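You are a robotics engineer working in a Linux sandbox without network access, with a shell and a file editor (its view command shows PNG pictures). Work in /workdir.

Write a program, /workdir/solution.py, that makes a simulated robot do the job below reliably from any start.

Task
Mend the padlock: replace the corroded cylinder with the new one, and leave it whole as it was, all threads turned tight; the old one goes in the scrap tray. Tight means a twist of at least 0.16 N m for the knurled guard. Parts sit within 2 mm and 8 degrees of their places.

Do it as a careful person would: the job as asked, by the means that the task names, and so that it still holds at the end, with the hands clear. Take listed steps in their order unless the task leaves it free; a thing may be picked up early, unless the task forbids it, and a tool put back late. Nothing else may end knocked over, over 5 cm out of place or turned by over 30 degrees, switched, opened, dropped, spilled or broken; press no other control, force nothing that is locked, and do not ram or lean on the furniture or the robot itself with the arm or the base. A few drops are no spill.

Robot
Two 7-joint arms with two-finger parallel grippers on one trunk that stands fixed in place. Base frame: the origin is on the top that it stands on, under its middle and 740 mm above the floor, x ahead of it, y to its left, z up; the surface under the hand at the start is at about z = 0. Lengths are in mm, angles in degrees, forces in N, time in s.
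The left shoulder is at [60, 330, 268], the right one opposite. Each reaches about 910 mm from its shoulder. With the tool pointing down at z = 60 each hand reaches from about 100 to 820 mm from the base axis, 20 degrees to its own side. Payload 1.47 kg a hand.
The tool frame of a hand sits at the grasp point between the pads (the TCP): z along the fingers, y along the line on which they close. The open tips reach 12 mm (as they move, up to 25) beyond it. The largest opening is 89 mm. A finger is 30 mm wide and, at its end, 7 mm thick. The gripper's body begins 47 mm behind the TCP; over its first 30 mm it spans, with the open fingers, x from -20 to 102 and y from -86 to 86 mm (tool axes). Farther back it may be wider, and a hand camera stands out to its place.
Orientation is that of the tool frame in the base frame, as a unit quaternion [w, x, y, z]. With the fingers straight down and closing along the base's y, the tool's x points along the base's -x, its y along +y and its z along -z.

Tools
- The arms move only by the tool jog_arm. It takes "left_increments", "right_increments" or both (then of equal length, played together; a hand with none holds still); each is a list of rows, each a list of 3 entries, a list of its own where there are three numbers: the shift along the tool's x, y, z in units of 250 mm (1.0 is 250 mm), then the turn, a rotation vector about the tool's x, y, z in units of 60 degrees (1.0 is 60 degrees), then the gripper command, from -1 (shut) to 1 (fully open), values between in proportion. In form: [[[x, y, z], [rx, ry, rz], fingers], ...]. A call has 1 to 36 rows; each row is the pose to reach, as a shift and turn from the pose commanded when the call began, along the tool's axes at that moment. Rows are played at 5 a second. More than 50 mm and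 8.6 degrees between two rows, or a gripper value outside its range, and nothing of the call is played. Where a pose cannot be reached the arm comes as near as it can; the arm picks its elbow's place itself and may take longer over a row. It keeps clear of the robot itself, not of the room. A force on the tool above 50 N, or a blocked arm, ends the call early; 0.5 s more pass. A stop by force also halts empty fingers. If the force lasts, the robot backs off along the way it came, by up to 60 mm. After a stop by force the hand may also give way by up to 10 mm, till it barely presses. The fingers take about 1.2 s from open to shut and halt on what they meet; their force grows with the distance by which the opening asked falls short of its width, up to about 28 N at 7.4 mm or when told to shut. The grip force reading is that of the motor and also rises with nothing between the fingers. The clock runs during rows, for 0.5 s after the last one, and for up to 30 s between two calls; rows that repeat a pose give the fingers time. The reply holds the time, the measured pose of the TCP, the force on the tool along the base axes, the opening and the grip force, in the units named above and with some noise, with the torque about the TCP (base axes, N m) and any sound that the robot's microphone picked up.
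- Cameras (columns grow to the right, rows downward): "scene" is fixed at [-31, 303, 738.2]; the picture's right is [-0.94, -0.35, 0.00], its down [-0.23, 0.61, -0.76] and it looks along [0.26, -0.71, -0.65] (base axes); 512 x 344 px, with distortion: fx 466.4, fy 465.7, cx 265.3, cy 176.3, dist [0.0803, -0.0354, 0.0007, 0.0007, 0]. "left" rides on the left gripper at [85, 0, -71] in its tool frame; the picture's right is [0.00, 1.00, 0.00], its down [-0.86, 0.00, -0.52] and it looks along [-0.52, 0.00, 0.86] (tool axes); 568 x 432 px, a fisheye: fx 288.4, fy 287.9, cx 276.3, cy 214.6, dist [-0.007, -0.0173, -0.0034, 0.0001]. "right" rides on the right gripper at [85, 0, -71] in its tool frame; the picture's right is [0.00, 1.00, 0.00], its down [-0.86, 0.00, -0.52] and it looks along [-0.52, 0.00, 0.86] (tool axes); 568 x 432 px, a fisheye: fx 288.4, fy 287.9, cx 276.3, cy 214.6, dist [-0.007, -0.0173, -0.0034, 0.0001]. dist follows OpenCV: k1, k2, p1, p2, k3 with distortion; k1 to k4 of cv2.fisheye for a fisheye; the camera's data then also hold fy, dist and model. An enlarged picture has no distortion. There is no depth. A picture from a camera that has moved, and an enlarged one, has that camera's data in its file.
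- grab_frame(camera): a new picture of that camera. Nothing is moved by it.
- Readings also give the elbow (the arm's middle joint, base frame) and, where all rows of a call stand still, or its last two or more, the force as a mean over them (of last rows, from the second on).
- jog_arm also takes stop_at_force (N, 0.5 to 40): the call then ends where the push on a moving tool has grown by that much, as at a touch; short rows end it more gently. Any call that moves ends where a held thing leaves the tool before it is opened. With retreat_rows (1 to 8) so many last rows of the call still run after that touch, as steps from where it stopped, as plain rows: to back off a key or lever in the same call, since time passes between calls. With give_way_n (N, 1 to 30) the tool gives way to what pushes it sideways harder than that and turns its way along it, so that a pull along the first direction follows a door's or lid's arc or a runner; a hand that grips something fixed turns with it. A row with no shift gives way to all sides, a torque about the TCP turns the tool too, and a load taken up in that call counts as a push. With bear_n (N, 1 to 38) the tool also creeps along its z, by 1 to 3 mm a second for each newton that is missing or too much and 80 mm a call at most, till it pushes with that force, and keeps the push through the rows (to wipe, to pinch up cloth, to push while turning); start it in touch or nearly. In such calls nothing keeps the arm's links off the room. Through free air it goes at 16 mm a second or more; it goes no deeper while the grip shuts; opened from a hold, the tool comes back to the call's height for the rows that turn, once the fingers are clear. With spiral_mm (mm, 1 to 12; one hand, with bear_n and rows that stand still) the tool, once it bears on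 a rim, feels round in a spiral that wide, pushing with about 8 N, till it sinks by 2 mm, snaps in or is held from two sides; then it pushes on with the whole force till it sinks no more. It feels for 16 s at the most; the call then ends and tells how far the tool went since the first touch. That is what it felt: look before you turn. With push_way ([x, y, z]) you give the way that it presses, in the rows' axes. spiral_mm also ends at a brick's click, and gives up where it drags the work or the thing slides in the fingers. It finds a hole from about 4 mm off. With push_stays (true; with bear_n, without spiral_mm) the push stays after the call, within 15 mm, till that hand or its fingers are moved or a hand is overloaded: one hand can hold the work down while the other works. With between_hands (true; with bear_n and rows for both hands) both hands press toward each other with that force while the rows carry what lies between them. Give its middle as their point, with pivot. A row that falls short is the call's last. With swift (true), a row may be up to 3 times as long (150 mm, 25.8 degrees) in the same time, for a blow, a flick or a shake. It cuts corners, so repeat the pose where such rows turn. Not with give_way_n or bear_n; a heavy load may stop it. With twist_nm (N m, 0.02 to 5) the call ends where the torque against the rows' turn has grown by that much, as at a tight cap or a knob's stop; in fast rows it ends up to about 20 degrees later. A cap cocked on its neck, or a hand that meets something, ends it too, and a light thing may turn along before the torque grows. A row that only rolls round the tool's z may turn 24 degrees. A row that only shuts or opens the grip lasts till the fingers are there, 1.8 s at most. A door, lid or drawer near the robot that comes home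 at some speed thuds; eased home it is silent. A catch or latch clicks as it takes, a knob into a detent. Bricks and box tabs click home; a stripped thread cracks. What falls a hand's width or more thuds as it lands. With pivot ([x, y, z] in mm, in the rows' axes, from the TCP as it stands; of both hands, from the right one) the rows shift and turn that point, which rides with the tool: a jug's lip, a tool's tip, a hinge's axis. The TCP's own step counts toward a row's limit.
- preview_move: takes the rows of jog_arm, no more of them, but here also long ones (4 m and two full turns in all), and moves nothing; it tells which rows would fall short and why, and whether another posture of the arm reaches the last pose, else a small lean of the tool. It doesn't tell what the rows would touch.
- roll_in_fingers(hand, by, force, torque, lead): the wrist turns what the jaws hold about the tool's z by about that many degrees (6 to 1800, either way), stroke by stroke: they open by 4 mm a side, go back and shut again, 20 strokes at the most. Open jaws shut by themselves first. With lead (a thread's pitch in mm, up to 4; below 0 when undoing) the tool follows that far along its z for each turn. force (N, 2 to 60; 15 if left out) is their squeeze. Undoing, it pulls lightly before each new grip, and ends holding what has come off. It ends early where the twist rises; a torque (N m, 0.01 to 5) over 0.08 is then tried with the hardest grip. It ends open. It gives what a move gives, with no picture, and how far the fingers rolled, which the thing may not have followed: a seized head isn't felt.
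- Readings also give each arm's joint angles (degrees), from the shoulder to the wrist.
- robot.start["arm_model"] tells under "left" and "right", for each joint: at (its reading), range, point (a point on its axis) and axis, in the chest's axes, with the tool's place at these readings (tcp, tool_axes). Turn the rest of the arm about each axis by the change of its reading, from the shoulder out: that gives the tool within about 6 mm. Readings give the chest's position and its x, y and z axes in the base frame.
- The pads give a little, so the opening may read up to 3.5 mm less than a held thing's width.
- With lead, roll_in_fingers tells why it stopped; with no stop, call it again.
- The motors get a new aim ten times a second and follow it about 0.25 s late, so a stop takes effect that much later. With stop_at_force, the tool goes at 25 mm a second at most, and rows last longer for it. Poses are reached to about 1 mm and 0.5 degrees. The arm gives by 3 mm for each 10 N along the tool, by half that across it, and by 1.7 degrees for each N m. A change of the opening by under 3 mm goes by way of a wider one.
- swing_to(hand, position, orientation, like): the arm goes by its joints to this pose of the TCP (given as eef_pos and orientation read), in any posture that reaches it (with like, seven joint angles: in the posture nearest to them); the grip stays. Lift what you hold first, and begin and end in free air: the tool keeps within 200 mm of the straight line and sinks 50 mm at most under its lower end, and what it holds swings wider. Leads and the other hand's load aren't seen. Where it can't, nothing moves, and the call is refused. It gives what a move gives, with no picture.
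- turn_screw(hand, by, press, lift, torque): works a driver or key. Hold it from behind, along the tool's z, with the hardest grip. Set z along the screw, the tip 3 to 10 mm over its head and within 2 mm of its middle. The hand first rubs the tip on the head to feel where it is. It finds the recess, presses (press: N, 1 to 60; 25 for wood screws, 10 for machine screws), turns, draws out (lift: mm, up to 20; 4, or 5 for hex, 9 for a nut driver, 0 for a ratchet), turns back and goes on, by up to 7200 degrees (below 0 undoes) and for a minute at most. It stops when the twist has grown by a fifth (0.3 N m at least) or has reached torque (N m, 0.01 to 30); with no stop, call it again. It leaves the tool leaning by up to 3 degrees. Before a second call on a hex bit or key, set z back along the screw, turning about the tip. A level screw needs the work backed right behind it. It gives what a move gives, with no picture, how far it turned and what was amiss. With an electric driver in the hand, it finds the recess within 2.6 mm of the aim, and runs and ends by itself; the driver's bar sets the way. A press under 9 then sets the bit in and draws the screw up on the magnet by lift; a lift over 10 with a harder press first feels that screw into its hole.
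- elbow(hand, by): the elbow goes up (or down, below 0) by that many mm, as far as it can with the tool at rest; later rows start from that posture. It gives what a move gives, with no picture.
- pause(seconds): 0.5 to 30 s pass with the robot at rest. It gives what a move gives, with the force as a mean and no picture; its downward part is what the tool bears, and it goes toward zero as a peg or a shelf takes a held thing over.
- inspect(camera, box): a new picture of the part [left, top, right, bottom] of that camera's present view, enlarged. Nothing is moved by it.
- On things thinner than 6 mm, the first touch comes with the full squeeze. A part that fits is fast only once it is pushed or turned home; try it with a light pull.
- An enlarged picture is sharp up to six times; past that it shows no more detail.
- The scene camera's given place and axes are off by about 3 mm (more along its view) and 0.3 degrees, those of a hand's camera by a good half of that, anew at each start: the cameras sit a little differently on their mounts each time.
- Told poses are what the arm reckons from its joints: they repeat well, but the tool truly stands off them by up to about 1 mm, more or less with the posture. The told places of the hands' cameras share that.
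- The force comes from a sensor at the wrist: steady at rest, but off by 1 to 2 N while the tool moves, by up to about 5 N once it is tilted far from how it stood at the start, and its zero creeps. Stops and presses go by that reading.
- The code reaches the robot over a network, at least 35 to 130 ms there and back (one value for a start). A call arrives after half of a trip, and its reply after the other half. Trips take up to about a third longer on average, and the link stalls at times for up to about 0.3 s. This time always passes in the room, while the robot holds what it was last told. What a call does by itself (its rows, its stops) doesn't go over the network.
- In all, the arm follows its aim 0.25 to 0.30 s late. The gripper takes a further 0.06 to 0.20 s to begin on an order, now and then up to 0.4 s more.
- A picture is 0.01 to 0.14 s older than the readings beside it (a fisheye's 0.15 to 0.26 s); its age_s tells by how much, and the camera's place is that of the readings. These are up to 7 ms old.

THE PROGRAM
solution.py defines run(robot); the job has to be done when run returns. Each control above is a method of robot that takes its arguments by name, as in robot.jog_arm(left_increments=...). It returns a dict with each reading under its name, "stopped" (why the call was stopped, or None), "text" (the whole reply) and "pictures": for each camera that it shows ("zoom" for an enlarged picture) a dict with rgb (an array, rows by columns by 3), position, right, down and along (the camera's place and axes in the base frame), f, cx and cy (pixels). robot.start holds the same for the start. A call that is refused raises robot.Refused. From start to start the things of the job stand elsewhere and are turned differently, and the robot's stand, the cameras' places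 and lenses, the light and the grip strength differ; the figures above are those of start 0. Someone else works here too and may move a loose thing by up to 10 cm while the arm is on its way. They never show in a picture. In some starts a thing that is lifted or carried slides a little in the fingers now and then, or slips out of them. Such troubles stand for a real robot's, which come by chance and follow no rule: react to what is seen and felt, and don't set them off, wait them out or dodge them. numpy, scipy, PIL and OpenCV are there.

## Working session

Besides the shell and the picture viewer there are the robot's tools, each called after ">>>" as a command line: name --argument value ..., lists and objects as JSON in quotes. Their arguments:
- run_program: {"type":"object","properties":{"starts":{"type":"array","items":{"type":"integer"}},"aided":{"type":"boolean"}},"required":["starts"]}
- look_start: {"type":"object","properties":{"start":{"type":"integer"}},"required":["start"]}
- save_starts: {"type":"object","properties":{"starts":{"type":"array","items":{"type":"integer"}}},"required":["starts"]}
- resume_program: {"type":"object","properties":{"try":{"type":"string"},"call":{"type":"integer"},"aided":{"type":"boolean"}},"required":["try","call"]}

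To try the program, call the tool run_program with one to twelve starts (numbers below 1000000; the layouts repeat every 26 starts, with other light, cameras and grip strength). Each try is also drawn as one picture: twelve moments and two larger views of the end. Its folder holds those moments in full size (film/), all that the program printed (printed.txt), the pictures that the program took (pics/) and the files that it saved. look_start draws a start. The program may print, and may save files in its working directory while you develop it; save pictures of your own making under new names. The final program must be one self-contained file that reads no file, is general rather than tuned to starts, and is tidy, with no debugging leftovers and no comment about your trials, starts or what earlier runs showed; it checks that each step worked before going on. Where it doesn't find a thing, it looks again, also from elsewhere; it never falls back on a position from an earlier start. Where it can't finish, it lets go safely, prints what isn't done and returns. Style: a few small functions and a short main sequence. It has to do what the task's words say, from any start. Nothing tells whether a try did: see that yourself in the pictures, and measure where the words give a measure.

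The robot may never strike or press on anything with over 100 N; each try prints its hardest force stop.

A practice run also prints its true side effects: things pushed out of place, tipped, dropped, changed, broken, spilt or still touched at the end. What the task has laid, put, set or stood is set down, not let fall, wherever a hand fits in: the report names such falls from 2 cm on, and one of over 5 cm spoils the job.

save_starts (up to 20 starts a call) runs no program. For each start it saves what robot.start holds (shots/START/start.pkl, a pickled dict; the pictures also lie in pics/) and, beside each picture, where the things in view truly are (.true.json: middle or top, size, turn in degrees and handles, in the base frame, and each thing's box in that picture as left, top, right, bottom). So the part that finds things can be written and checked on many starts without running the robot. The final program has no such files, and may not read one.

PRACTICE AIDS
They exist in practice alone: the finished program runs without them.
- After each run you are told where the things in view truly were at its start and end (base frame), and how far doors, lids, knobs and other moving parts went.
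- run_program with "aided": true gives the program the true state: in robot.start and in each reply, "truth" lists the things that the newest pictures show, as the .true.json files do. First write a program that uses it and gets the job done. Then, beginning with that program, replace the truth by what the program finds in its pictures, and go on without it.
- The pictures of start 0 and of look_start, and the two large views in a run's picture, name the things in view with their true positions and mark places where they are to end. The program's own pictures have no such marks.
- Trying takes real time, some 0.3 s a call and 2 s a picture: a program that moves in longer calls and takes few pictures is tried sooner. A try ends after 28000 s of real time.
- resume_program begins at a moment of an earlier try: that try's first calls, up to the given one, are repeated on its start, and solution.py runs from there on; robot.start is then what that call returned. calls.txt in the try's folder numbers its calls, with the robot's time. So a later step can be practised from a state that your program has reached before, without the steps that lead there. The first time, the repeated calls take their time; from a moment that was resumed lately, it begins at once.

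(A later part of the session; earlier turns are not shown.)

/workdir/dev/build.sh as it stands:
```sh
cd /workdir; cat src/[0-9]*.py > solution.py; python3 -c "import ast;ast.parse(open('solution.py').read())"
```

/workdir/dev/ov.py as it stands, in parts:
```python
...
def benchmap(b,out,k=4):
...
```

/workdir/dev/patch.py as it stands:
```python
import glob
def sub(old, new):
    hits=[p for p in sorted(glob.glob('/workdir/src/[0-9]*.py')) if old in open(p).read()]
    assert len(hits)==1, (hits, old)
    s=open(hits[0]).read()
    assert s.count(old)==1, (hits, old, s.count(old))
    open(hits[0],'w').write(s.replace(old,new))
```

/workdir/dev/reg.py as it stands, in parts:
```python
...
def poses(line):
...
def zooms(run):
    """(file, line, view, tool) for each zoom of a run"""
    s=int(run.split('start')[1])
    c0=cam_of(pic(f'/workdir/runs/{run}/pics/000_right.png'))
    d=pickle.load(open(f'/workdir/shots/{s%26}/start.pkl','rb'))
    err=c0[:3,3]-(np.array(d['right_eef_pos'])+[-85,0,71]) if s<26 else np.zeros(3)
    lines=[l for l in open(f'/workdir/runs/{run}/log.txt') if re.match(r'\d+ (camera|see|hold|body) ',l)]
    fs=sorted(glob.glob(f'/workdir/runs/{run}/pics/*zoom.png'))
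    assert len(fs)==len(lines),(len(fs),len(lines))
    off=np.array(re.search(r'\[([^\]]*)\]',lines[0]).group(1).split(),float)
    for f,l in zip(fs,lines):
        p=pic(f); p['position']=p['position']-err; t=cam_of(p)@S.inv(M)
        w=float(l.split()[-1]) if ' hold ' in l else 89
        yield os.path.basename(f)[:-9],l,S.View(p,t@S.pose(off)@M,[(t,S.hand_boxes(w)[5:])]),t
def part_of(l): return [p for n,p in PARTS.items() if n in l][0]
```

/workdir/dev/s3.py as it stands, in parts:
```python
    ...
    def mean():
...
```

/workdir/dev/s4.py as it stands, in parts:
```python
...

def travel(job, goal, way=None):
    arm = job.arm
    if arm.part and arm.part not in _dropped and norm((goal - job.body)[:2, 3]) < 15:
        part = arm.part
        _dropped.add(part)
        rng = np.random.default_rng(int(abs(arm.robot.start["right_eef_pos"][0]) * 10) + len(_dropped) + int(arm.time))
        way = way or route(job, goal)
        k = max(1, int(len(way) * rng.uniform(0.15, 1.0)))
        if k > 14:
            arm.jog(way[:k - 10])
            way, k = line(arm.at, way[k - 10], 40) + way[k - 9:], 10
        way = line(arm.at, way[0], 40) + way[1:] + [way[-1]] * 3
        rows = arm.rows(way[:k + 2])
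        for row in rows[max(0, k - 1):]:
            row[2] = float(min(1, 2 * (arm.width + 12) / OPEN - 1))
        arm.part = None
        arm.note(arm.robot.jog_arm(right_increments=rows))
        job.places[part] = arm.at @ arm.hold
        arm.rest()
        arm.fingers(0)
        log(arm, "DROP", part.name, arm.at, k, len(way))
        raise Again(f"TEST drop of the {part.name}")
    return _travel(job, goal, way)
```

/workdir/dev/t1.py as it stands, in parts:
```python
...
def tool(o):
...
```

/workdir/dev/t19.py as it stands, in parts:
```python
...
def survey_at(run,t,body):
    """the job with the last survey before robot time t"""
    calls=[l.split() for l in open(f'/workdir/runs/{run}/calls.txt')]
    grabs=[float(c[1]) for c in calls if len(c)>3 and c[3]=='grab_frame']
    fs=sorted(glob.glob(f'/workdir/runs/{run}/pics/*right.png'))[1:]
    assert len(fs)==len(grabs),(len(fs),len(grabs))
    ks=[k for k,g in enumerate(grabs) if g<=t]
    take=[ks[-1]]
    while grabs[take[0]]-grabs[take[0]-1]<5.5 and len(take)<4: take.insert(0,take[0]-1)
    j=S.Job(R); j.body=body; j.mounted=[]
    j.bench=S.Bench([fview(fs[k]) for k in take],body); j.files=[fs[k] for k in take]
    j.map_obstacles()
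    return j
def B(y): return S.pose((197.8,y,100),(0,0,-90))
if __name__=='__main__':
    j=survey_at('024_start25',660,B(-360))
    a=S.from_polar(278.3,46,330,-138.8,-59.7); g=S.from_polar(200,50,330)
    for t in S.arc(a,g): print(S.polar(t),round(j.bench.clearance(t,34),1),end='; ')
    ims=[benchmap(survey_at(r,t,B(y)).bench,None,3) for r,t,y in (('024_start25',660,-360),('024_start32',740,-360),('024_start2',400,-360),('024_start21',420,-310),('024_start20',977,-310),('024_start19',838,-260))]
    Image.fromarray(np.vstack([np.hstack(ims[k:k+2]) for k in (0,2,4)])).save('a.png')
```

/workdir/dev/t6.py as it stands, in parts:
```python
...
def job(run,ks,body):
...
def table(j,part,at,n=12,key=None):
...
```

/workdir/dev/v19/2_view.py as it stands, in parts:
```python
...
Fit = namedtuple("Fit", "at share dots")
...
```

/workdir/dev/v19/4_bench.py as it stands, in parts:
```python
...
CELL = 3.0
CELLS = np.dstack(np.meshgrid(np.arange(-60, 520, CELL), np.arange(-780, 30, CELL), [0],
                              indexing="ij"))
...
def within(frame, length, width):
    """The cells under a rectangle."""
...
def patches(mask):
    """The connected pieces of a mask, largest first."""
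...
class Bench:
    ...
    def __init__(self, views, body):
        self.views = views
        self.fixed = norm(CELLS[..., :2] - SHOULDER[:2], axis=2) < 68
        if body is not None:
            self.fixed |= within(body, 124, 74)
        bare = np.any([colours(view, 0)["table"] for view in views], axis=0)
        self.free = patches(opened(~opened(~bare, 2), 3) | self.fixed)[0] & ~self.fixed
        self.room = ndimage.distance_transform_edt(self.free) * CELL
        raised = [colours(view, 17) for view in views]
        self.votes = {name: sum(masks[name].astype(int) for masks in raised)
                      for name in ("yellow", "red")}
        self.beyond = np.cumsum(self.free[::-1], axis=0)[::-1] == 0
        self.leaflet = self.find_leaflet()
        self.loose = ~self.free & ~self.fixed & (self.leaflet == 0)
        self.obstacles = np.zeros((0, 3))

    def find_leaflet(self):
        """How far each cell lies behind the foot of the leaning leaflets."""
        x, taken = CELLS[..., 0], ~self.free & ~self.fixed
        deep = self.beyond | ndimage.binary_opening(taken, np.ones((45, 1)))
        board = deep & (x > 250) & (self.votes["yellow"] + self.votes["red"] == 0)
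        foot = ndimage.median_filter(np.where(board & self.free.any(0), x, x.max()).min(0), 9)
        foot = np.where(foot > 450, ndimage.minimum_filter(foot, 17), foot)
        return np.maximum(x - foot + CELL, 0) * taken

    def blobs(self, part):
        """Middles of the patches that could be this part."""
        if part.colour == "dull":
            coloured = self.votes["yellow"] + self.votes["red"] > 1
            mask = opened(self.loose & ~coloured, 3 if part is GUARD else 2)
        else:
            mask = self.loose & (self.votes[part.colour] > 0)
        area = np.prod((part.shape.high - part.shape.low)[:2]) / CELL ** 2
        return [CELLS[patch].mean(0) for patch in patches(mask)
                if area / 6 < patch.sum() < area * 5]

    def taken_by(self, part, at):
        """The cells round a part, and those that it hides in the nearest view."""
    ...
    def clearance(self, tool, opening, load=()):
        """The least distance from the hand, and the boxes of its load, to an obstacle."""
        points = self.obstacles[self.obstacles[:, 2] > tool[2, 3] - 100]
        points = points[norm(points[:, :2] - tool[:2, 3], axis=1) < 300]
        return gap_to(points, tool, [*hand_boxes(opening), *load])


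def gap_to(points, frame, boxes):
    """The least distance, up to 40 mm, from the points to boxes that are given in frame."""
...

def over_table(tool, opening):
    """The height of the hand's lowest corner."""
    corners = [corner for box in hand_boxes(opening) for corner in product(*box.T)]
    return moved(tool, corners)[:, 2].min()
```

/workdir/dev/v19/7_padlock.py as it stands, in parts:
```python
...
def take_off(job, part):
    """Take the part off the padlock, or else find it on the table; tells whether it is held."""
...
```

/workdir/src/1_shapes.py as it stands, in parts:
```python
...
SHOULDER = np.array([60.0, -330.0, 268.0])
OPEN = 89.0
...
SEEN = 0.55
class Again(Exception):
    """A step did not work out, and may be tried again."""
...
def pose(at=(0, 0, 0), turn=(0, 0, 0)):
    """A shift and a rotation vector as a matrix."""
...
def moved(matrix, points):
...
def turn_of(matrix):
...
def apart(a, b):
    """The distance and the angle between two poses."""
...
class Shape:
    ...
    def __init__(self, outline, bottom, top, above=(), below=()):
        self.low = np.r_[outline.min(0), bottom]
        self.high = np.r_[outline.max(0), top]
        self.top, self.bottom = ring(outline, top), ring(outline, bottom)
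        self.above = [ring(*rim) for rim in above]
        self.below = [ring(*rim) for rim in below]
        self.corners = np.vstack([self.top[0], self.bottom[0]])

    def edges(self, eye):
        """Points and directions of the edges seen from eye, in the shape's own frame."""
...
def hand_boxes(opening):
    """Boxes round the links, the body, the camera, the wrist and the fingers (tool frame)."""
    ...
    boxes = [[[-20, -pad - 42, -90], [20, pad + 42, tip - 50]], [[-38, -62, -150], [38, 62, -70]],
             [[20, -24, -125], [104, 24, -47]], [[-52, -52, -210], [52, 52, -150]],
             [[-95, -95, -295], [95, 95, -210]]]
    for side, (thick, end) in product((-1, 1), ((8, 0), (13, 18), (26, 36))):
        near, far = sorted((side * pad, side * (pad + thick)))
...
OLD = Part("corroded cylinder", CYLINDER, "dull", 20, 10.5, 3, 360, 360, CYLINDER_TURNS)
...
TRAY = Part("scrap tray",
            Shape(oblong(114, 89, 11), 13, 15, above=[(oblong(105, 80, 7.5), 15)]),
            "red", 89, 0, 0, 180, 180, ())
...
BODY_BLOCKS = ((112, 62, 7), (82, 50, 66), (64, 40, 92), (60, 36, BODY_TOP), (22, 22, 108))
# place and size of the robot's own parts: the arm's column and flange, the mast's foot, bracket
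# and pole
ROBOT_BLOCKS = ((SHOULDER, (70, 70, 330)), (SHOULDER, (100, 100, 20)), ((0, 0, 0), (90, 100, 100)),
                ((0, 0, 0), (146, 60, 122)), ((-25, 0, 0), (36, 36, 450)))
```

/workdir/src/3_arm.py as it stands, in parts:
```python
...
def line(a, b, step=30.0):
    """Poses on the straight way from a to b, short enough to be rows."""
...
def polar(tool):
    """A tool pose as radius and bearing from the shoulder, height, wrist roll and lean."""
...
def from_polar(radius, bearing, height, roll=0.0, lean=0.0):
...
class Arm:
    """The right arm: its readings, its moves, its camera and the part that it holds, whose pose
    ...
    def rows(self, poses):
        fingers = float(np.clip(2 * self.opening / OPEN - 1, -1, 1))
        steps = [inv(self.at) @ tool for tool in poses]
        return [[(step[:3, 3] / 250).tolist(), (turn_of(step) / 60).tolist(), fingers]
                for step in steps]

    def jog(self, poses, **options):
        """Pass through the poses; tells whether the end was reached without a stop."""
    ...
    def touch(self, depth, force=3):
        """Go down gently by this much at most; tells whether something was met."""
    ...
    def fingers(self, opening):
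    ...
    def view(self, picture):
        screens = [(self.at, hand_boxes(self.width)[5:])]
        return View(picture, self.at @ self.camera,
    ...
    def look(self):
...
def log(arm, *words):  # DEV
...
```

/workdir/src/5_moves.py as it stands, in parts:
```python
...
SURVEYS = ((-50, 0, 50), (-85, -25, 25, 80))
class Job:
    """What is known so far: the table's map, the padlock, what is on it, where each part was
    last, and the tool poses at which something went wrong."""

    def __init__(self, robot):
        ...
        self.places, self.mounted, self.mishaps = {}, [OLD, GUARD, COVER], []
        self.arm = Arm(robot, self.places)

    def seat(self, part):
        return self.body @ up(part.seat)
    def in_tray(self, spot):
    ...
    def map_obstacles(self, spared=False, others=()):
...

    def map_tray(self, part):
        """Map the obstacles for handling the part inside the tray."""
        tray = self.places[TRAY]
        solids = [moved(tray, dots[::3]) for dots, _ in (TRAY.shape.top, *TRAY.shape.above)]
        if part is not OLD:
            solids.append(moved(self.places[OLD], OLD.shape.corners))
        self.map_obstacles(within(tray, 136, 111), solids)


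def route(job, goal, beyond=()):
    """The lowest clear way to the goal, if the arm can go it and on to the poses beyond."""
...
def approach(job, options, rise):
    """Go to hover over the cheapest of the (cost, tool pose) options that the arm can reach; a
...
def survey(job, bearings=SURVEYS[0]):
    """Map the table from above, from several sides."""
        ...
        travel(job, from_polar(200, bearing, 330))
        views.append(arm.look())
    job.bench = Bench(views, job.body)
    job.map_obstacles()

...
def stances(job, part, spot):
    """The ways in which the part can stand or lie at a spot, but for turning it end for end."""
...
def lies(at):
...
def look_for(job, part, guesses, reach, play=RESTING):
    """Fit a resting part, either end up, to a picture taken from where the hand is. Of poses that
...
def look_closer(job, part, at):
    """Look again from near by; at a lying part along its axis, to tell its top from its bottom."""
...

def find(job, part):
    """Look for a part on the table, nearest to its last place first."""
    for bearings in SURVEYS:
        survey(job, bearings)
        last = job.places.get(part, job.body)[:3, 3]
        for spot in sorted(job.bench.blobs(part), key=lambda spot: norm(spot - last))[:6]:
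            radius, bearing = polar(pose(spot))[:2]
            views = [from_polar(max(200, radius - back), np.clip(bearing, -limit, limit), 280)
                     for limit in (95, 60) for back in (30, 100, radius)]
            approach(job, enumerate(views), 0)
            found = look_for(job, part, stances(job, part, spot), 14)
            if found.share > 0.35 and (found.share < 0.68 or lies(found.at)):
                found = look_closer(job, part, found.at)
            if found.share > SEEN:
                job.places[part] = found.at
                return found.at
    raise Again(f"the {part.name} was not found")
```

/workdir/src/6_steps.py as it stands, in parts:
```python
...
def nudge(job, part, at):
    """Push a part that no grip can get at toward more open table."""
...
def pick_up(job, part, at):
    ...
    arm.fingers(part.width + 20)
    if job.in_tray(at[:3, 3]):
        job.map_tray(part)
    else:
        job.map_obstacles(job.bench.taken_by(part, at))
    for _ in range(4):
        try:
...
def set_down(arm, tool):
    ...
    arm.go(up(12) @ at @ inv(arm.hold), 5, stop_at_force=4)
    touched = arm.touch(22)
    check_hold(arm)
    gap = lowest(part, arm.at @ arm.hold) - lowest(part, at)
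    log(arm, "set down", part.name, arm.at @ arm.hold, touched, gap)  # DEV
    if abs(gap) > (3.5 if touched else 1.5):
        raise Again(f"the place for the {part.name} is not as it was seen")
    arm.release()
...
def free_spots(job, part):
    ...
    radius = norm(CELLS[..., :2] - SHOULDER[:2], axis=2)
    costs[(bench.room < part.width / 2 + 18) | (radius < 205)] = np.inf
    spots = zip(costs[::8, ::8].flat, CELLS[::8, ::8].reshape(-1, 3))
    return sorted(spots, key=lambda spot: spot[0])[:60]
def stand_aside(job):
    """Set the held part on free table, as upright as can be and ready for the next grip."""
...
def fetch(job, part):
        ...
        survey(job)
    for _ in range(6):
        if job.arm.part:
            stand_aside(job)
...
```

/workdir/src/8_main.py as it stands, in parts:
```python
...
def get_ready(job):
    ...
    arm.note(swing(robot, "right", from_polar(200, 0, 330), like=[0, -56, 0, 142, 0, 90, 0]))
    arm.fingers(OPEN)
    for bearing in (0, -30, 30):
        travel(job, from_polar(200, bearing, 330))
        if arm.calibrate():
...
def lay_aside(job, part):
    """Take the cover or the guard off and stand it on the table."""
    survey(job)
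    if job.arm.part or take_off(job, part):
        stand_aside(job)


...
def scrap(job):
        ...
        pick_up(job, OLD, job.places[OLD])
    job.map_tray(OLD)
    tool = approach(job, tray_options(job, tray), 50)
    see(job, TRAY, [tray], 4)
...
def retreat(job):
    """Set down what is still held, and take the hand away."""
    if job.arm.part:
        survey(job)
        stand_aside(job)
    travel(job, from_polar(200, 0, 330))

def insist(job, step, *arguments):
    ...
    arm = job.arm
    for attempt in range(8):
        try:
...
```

View /workdir/dev/a.png

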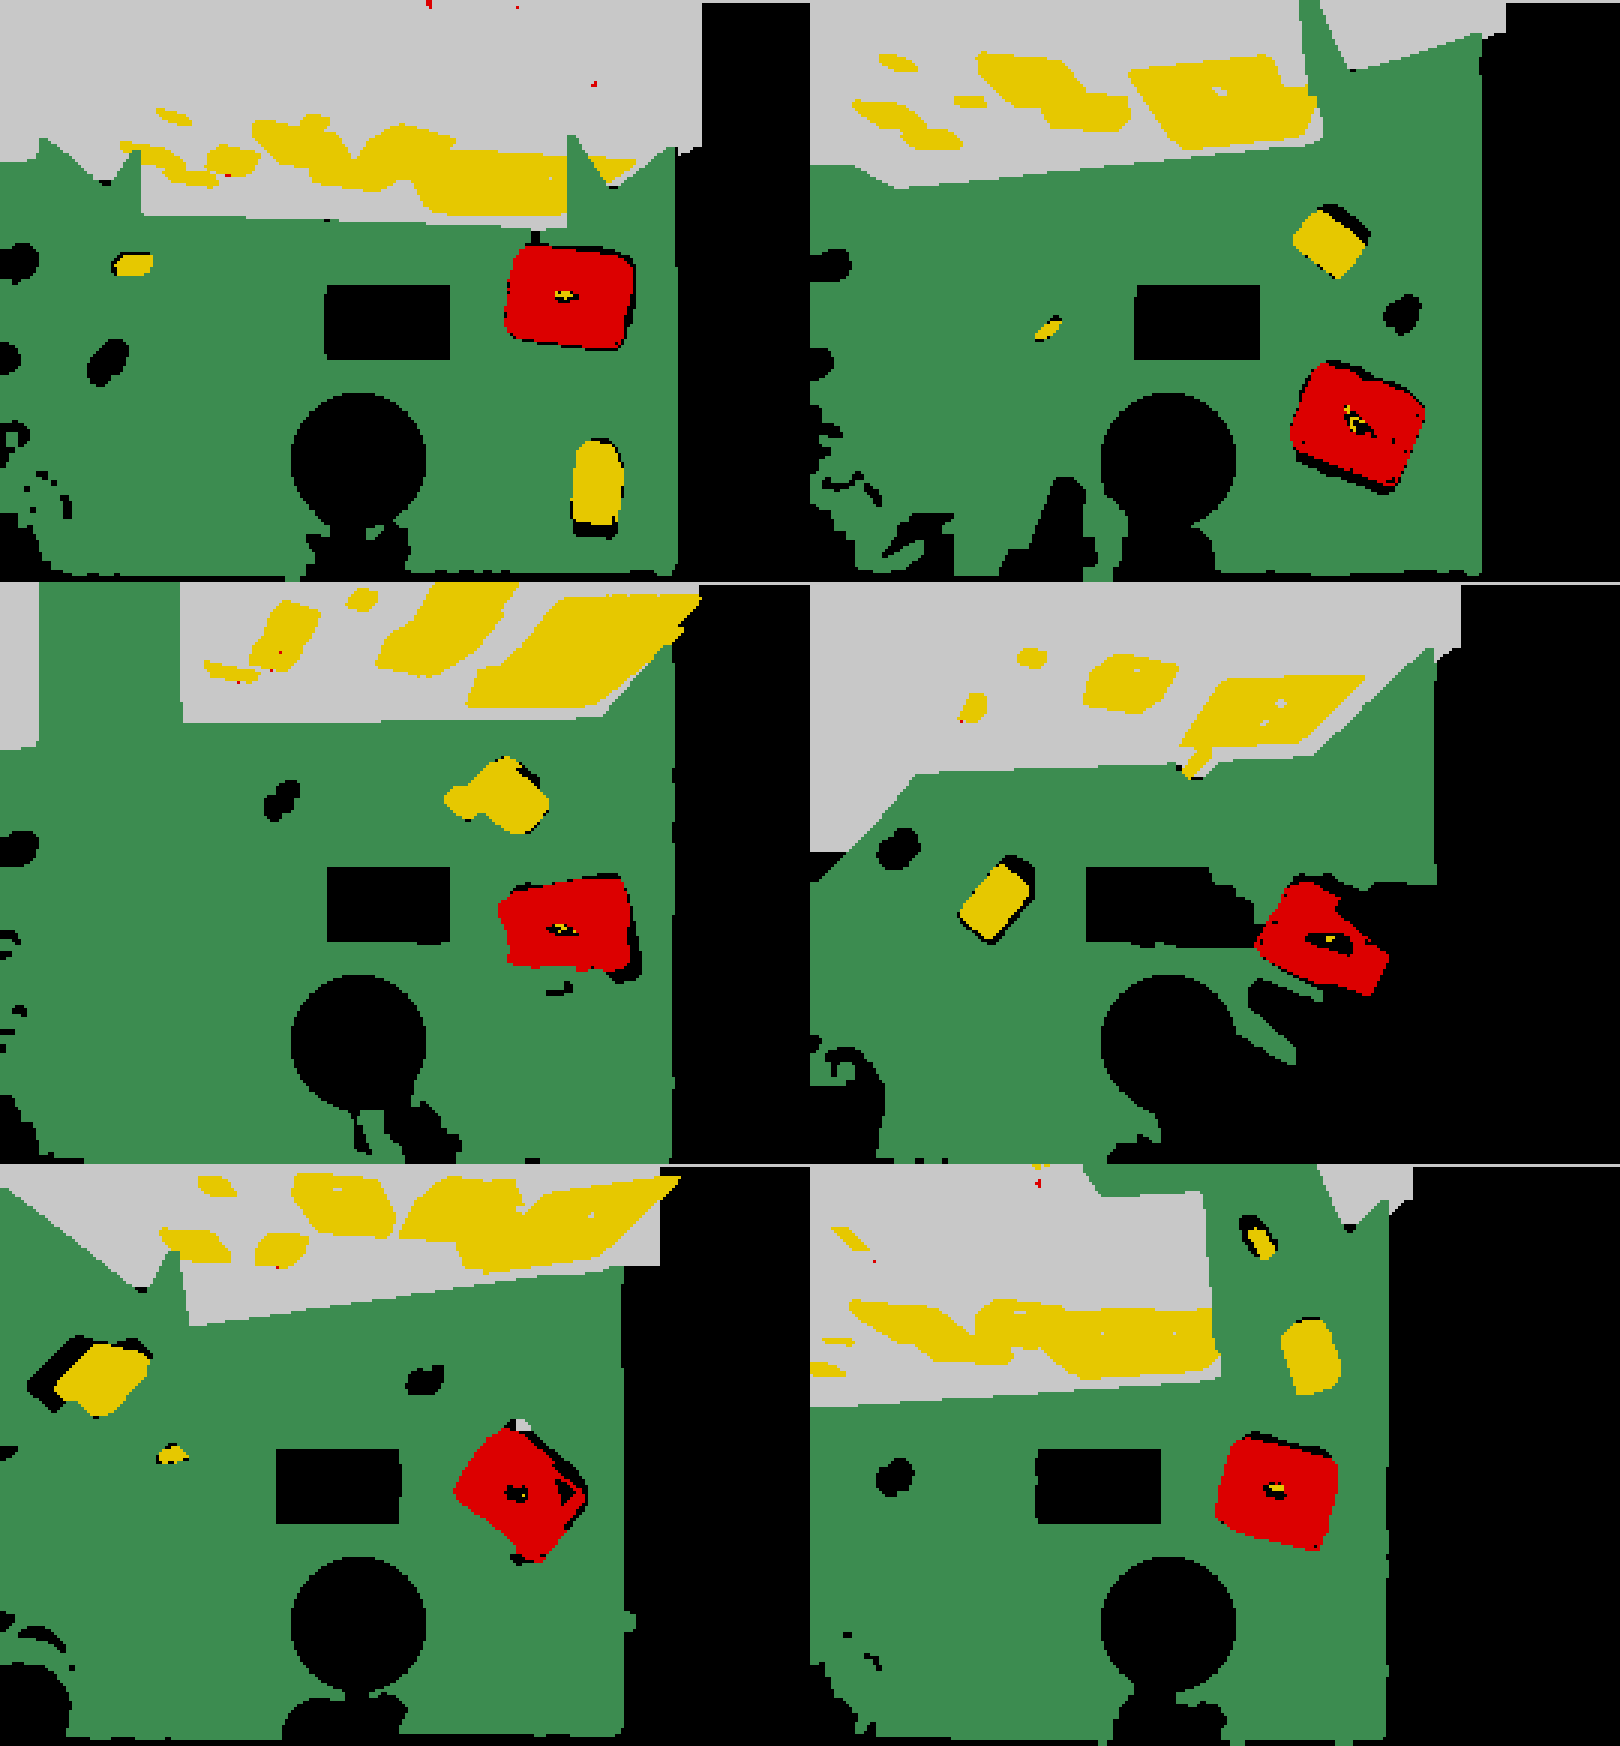

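```bash
cd /workdir && mkdir -p dev/v20 && cp src/*.py dev/v20/ && cd dev && python3 - <<'E'
from patch import sub
# ---- shapes
sub('''        self.corners = np.vstack([self.top[0], self.bottom[0]])
''','''        self.corners = np.vstack([self.top[0], self.bottom[0]])
        self.dots = np.vstack([self.corners] + [dots for dots, _ in self.above + self.below])
''')
sub('''[[20, -24, -125], [104, 24, -47]], [[-52, -52, -210], [52, 52, -150]],
             [[-95, -95, -295], [95, 95, -210]]]
''','''[[20, -24, -125], [104, 24, -47]], [[-52, -52, -295], [52, 52, -150]]]
''')
sub('''hand_boxes(self.width)[5:]''','''hand_boxes(self.width)[4:]''')
sub('''# place and size of the robot's own parts: the arm's column and flange, the mast's foot, bracket
# and pole
ROBOT_BLOCKS = ((SHOULDER, (70, 70, 330)), (SHOULDER, (100, 100, 20)), ((0, 0, 0), (90, 100, 100)),
                ((0, 0, 0), (146, 60, 122)), ((-25, 0, 0), (36, 36, 450)))
''','''# place and size of the arm's column and flange, and of the camera mast's foot and bracket
ROBOT_BLOCKS = ((SHOULDER, (70, 70, 330)), (SHOULDER, (100, 100, 20)),
                ((0, 0, 0), (90, 100, 100)), ((0, 0, 0), (146, 60, 122)))
''')
# ---- arm
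sub('''        steps = [inv(self.at) @ tool for tool in poses]
        return [[(step[:3, 3] / 250).tolist(), (turn_of(step) / 60).tolist(), fingers]
                for step in steps]
''','''        rows, last = [], np.zeros(3)
        for step in inv(self.at) @ np.array(poses):
            turn = turn_of(step)
            other_way = turn * (1 - 360 / (norm(turn) + 1e-9))
            last = turn if norm(turn - last) < norm(other_way - last) else other_way
            rows.append([(step[:3, 3] / 250).tolist(), (last / 60).tolist(), fingers])
        return rows
''')
# ---- bench
sub('''np.arange(-60, 520, CELL), np.arange(-780, 30, CELL)''','''np.arange(-60, 520, CELL), np.arange(-780, 90, CELL)''')
sub('''        self.loose = ~self.free & ~self.fixed & (self.leaflet == 0)
''','''        past_edge = np.cumsum(self.free.sum(0) > 20) < 2
        self.loose = ~self.free & ~self.fixed & (self.leaflet == 0) & ~past_edge
''')
sub('''        foot = ndimage.median_filter(np.where(board & self.free.any(0), x, x.max()).min(0), 9)
        foot = np.where(foot > 450, ndimage.minimum_filter(foot, 17), foot)
        return np.maximum(x - foot + CELL, 0) * taken

    def blobs(self, part):
        """Middles of the patches that could be this part."""
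''','''        foot = ndimage.median_filter(np.where(board & self.free.any(0), x, x.max()).min(0), 21)
        foot = np.where(foot > 450, ndimage.minimum_filter(foot, 17), foot)
        return np.maximum(x - foot + CELL, 0)

    def blobs(self, part, known=False):
        """Middles of the patches, outside the known cells, that could be this part."""
''')
sub('''        return [CELLS[patch].mean(0) for patch in patches(mask)
''','''        return [CELLS[patch].mean(0) for patch in patches(mask & np.logical_not(known))
''')
sub('''        """The least distance from the hand, and the boxes of its load, to an obstacle."""
        points = self.obstacles[self.obstacles[:, 2] > tool[2, 3] - 100]
        points = points[norm(points[:, :2] - tool[:2, 3], axis=1) < 300]
        return gap_to(points, tool, [*hand_boxes(opening), *load])
''','''        """The least distance from the hand, the forearm's end and the boxes of the load to an
        obstacle, or to the far end of the map, over which only what is high may reach."""
        points = self.obstacles[self.obstacles[:, 2] > tool[2, 3] - 100]
        points = points[norm(points[:, :2] - tool[:2, 3], axis=1) < 300]
        inward = moved(inv(tool), SHOULDER) * [1, 1, 0]
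        forearm = 55 * inward / norm(inward) + [[-50, -50, -295], [50, 50, -205]]
        x, _, z = hand_corners(tool, opening).T
        return min(gap_to(points, tool, [*hand_boxes(opening), forearm, *load]),
                   (CELLS[-1, 0, 0] + 100 * (z > 300) - x).min())
''')
sub('''def over_table(tool, opening):
    """The height of the hand's lowest corner."""
    corners = [corner for box in hand_boxes(opening) for corner in product(*box.T)]
    return moved(tool, corners)[:, 2].min()
''','''def hand_corners(tool, opening):
    return moved(tool, [corner for box in hand_boxes(opening) for corner in product(*box.T)])


def over_table(tool, opening):
    return hand_corners(tool, opening)[:, 2].min()
''')
# ---- moves
sub('''    last, and the tool poses at which something went wrong."""''','''    last, the hand's way since the last survey, and the poses at which something went wrong."""''')
sub('''        self.arm = Arm(robot, self.places)
''','''        self.arm = Arm(robot, self.places)
        self.trail = [self.arm.at]
''')
sub('''    def map_tray(self, part):
        """Map the obstacles for handling the part inside the tray."""
        tray = self.places[TRAY]
        solids = [moved(tray, dots[::3]) for dots, _ in (TRAY.shape.top, *TRAY.shape.above)]
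        if part is not OLD:
            solids.append(moved(self.places[OLD], OLD.shape.corners))
        self.map_obstacles(within(tray, 136, 111), solids)
''','''    def others(self, part):
        """The other parts that rest on the table or in the tray, with their poses."""
        return [(other, at) for other, at in self.places.items()
                if other is not part and other not in self.mounted]

    def map_round(self, part, at):
        """Map the obstacles for handling the part at this pose."""
        if self.in_tray(at[:3, 3]):
            spared = within(self.places[TRAY], 136, 111)
        else:
            spared = self.bench.taken_by(part, at)
        self.map_obstacles(spared, [moved(place, other.shape.dots[::3])
                                    for other, place in self.others(part)])
''')
sub('''def travel(job, goal, way=None):
    arm, way = job.arm, way or route(job, goal)
    if not way:
        raise Again("there is no clear way for the arm")
''','''def retrace(job):
    """Go back by the way that the hand has come since the last survey."""
    nearest = np.argmin([sum(apart(job.arm.at, tool)) for tool in job.trail])
    log(job.arm, "retrace", nearest, len(job.trail))  # DEV
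    job.arm.jog(job.trail[nearest::-1])
    del job.trail[1:]


def travel(job, goal, way=None):
    arm, way = job.arm, way or route(job, goal)
    if not way:
        retrace(job)
        raise Again("there is no clear way for the arm")
    job.trail += line(job.trail[-1], way[0]) + way
''')
sub('''        views.append(arm.look())
''','''        views.append(arm.look())
        job.trail = [arm.at]
''')
sub('''def find(job, part):
    """Look for a part on the table, nearest to its last place first."""
    for bearings in SURVEYS:
        survey(job, bearings)
        last = job.places.get(part, job.body)[:3, 3]
        for spot in sorted(job.bench.blobs(part), key=lambda spot: norm(spot - last))[:6]:
            radius, bearing = polar(pose(spot))[:2]
            views = [from_polar(max(200, radius - back), np.clip(bearing, -limit, limit), 280)
                     for limit in (95, 60) for back in (30, 100, radius)]
            approach(job, enumerate(views), 0)
            found = look_for(job, part, stances(job, part, spot), 14)
            if found.share > 0.35 and (found.share < 0.68 or lies(found.at)):
                found = look_closer(job, part, found.at)
            if found.share > SEEN:
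                job.places[part] = found.at
                return found.at
    raise Again(f"the {part.name} was not found")
''','''def examine(job, part, spot):
    """Go and see whether the part rests at this spot."""
    radius, bearing = polar(pose(spot))[:2]
    views = [from_polar(max(200, radius - back), np.clip(bearing, -limit, limit), 280)
             for limit in (95, 60) for back in (30, 100, radius)]
    approach(job, enumerate(views), 0)
    found = look_for(job, part, stances(job, part, spot), 14)
    if found.share > 0.35 and (found.share < 0.68 or lies(found.at)):
        return look_closer(job, part, found.at)
    return found


def candidates(job, part):
    """The spots that could be the part: first those that the other parts do not account for,
    and the nearest to its last place."""
    last = job.places.get(part, job.body)[:3, 3]
    known = np.any([within(at, *(other.shape.high - other.shape.low)[:2] + 16)
                    for other, at in job.others(part)], axis=0)
    spots = []
    for blobs in (job.bench.blobs(part, known), job.bench.blobs(part)):
        spots += [spot for spot in sorted(blobs, key=lambda spot: norm(spot - last))[:5]
                  if all(norm(spot - other) > 8 for other in spots)]
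    return spots


def find(job, part):
    """Look for a part on the table. A yellow thing that rests in no way that the part can rest
    in is taken to lean on something, and is pushed clear for the next look."""
    best = Fit(None, 0.35, 0)
    for bearings in SURVEYS:
        survey(job, bearings)
        for spot in candidates(job, part):
            found = examine(job, part, spot)
            if found.share > SEEN:
                job.places[part] = found.at
                return found.at
            best = max(best, found, key=lambda fitted: fitted.share)
    if part.colour == "yellow" and best.at is not None:
        job.map_round(part, best.at)
        nudge(job, part, best.at)
    raise Again(f"the {part.name} was not found")
''')
# ---- taking and setting down
sub('''    if job.in_tray(at[:3, 3]):
        job.map_tray(part)
    else:
        job.map_obstacles(job.bench.taken_by(part, at))
''','''    job.map_round(part, at)
''')
sub('''    job.map_tray(OLD)
''','''    job.map_round(OLD, tray)
''')
sub('''    touched = arm.touch(22)
''','''    touched = arm.touch(14)
''')
sub('''    if abs(gap) > (3.5 if touched else 1.5):
''','''    if not -3.5 < gap < (3.5 if touched else 1.5) or apart(arm.at @ arm.hold, at)[1] > 12:
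''')
sub('''    costs[(bench.room < part.width / 2 + 18) | (radius < 205)] = np.inf
''','''    outside = (radius < 205) | (radius > 370) | (CELLS[..., 1] > 0)
    costs[(bench.room < part.width / 2 + 18) | outside] = np.inf
''')
sub('''    if job.arm.part:
        survey(job)
    for _ in range(6):
''','''    for _ in range(6):
''')
sub('''    survey(job)
    if job.arm.part or take_off(job, part):
        stand_aside(job)
''','''    if not job.arm.part:
        survey(job)
        take_off(job, part)
    if job.arm.part:
        stand_aside(job)
''')
sub('''    if job.arm.part:
        survey(job)
        stand_aside(job)
    travel(''','''    if job.arm.part:
        stand_aside(job)
    travel(''')
sub('''    for attempt in range(8):''','''    for attempt in range(14):''')
sub('''    arm.fingers(OPEN)
    for bearing in (0, -30, 30):''','''    arm.fingers(OPEN)
    job.trail = [arm.at]
    for bearing in (0, -30, 30):''')
E
sed -i 's/hand_boxes(w)\[5:\]/hand_boxes(w)[4:]/' ov.py reg.py
sed -i "s|fs=sorted(glob.glob(f'/workdir/runs/{run}/pics/\*zoom.png'))|fs=sorted(glob.glob(f'/workdir/runs/{run}/pics/*zoom.png'),key=lambda f:int(os.path.basename(f).split('_')[0]))|" reg.py
sed -i "s|fs=sorted(glob.glob(f'/workdir/runs/{run}/pics/\*right.png'))\[1:\]|fs=sorted(glob.glob(f'/workdir/runs/{run}/pics/*right.png'),key=lambda f:int(f.split('/')[-1].split('_')[0]))[1:]|" t19.py
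cat > t20.py <<'E'
from t19 import *
ims=[]
for r,t,y,part,known in (('024_start25',660,-360,S.NEW,{}),('024_start32',740,-360,S.GUARD,{S.COVER:S.pose((277,-493,17),(0,0,-127)),S.TRAY:S.pose((101,-519,15),(0,0,-112))}),
   ('024_start2',400,-360,S.NEW,{S.COVER:S.pose((308,-472,17),(0,0,-129))}),('024_start21',420,-310,S.NEW,{S.COVER:S.pose((204,-155,17),(0,0,-39))}),('024_start20',977,-310,S.COVER,{}),('024_start19',838,-260,S.NEW,{})):
    j=survey_at(r,t,B(y)); j.places.update(known)
    im=benchmap(j.bench,None,3); b=j.bench
    im[cv2.resize((~b.free&~b.loose&(b.leaflet==0)).astype('u1')[::-1,::-1],None,fx=3,fy=3,interpolation=0)>0]=(60,60,110)
    c=S.candidates(j,part); print(r,len(j.files),np.array(c)[:,:2].round().tolist() if c else c)
    for k,p in enumerate(c): cv2.putText(im,str(k),(int(90-p[1])-6,int(520-p[0])+6),0,0.7,(255,0,255),2)
    ims.append(im)
Image.fromarray(cv2.resize(np.vstack([np.hstack(ims[k:k+2]) for k in (0,2,4)]),None,fx=.7,fy=.7,interpolation=cv2.INTER_AREA)).save('a.png')
E
cd .. && sh dev/build.sh && cd dev && python3 t20.py
```

```text
024_start25 3 [[226.0, -535.0], [255.0, -106.0], [352.0, -576.0]]
024_start32 2 [[302.0, -512.0], [46.0, -503.0], [-37.0, -322.0], [229.0, -627.0], [-57.0, -477.0], [149.0, -517.0], [95.0, -520.0], [107.0, -547.0], [47.0, -513.0]]
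024_start2 4 [[296.0, -431.0], [285.0, -509.0], [339.0, -484.0]]
024_start21 1 [[330.0, -352.0]]
024_start20 2 [[99.0, 33.0]]
024_start19 3 [[197.0, -439.0], [441.0, -423.0]]
```

```bash
cd /workdir && wc -l src/*.py && cat dev/build.sh dev/scratch.sh && cat dev/s4.py
```

```text
  198 src/1_shapes.py
  133 src/2_view.py
  173 src/3_arm.py
  134 src/4_bench.py
  240 src/5_moves.py
  205 src/6_steps.py
  178 src/7_padlock.py
  144 src/8_main.py
 1405 total
cd /workdir; cat src/[0-9]*.py > solution.py; python3 -c "import ast;ast.parse(open('solution.py').read())"
# usage: sh dev/scratch.sh file  -> solution.py = library + file
cd /workdir; cat src/[0-9]*.py $1 > solution.py


# ---- test only: let go of each part once on its way to the padlock
_travel, _dropped = travel, set()


def travel(job, goal, way=None):
    arm = job.arm
    if arm.part and arm.part not in _dropped and norm((goal - job.body)[:2, 3]) < 15:
        part = arm.part
        _dropped.add(part)
        rng = np.random.default_rng(int(abs(arm.robot.start["right_eef_pos"][0]) * 10) + len(_dropped) + int(arm.time))
        way = way or route(job, goal)
        k = max(1, int(len(way) * rng.uniform(0.15, 1.0)))
        if k > 14:
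            arm.jog(way[:k - 10])
            way, k = line(arm.at, way[k - 10], 40) + way[k - 9:], 10
        way = line(arm.at, way[0], 40) + way[1:] + [way[-1]] * 3
        rows = arm.rows(way[:k + 2])
        for row in rows[max(0, k - 1):]:
            row[2] = float(min(1, 2 * (arm.width + 12) / OPEN - 1))
        arm.part = None
        arm.note(arm.robot.jog_arm(right_increments=rows))
        job.places[part] = arm.at @ arm.hold
        arm.rest()
        arm.fingers(0)
        log(arm, "DROP", part.name, arm.at, k, len(way))
        raise Again(f"TEST drop of the {part.name}")
    return _travel(job, goal, way)
```

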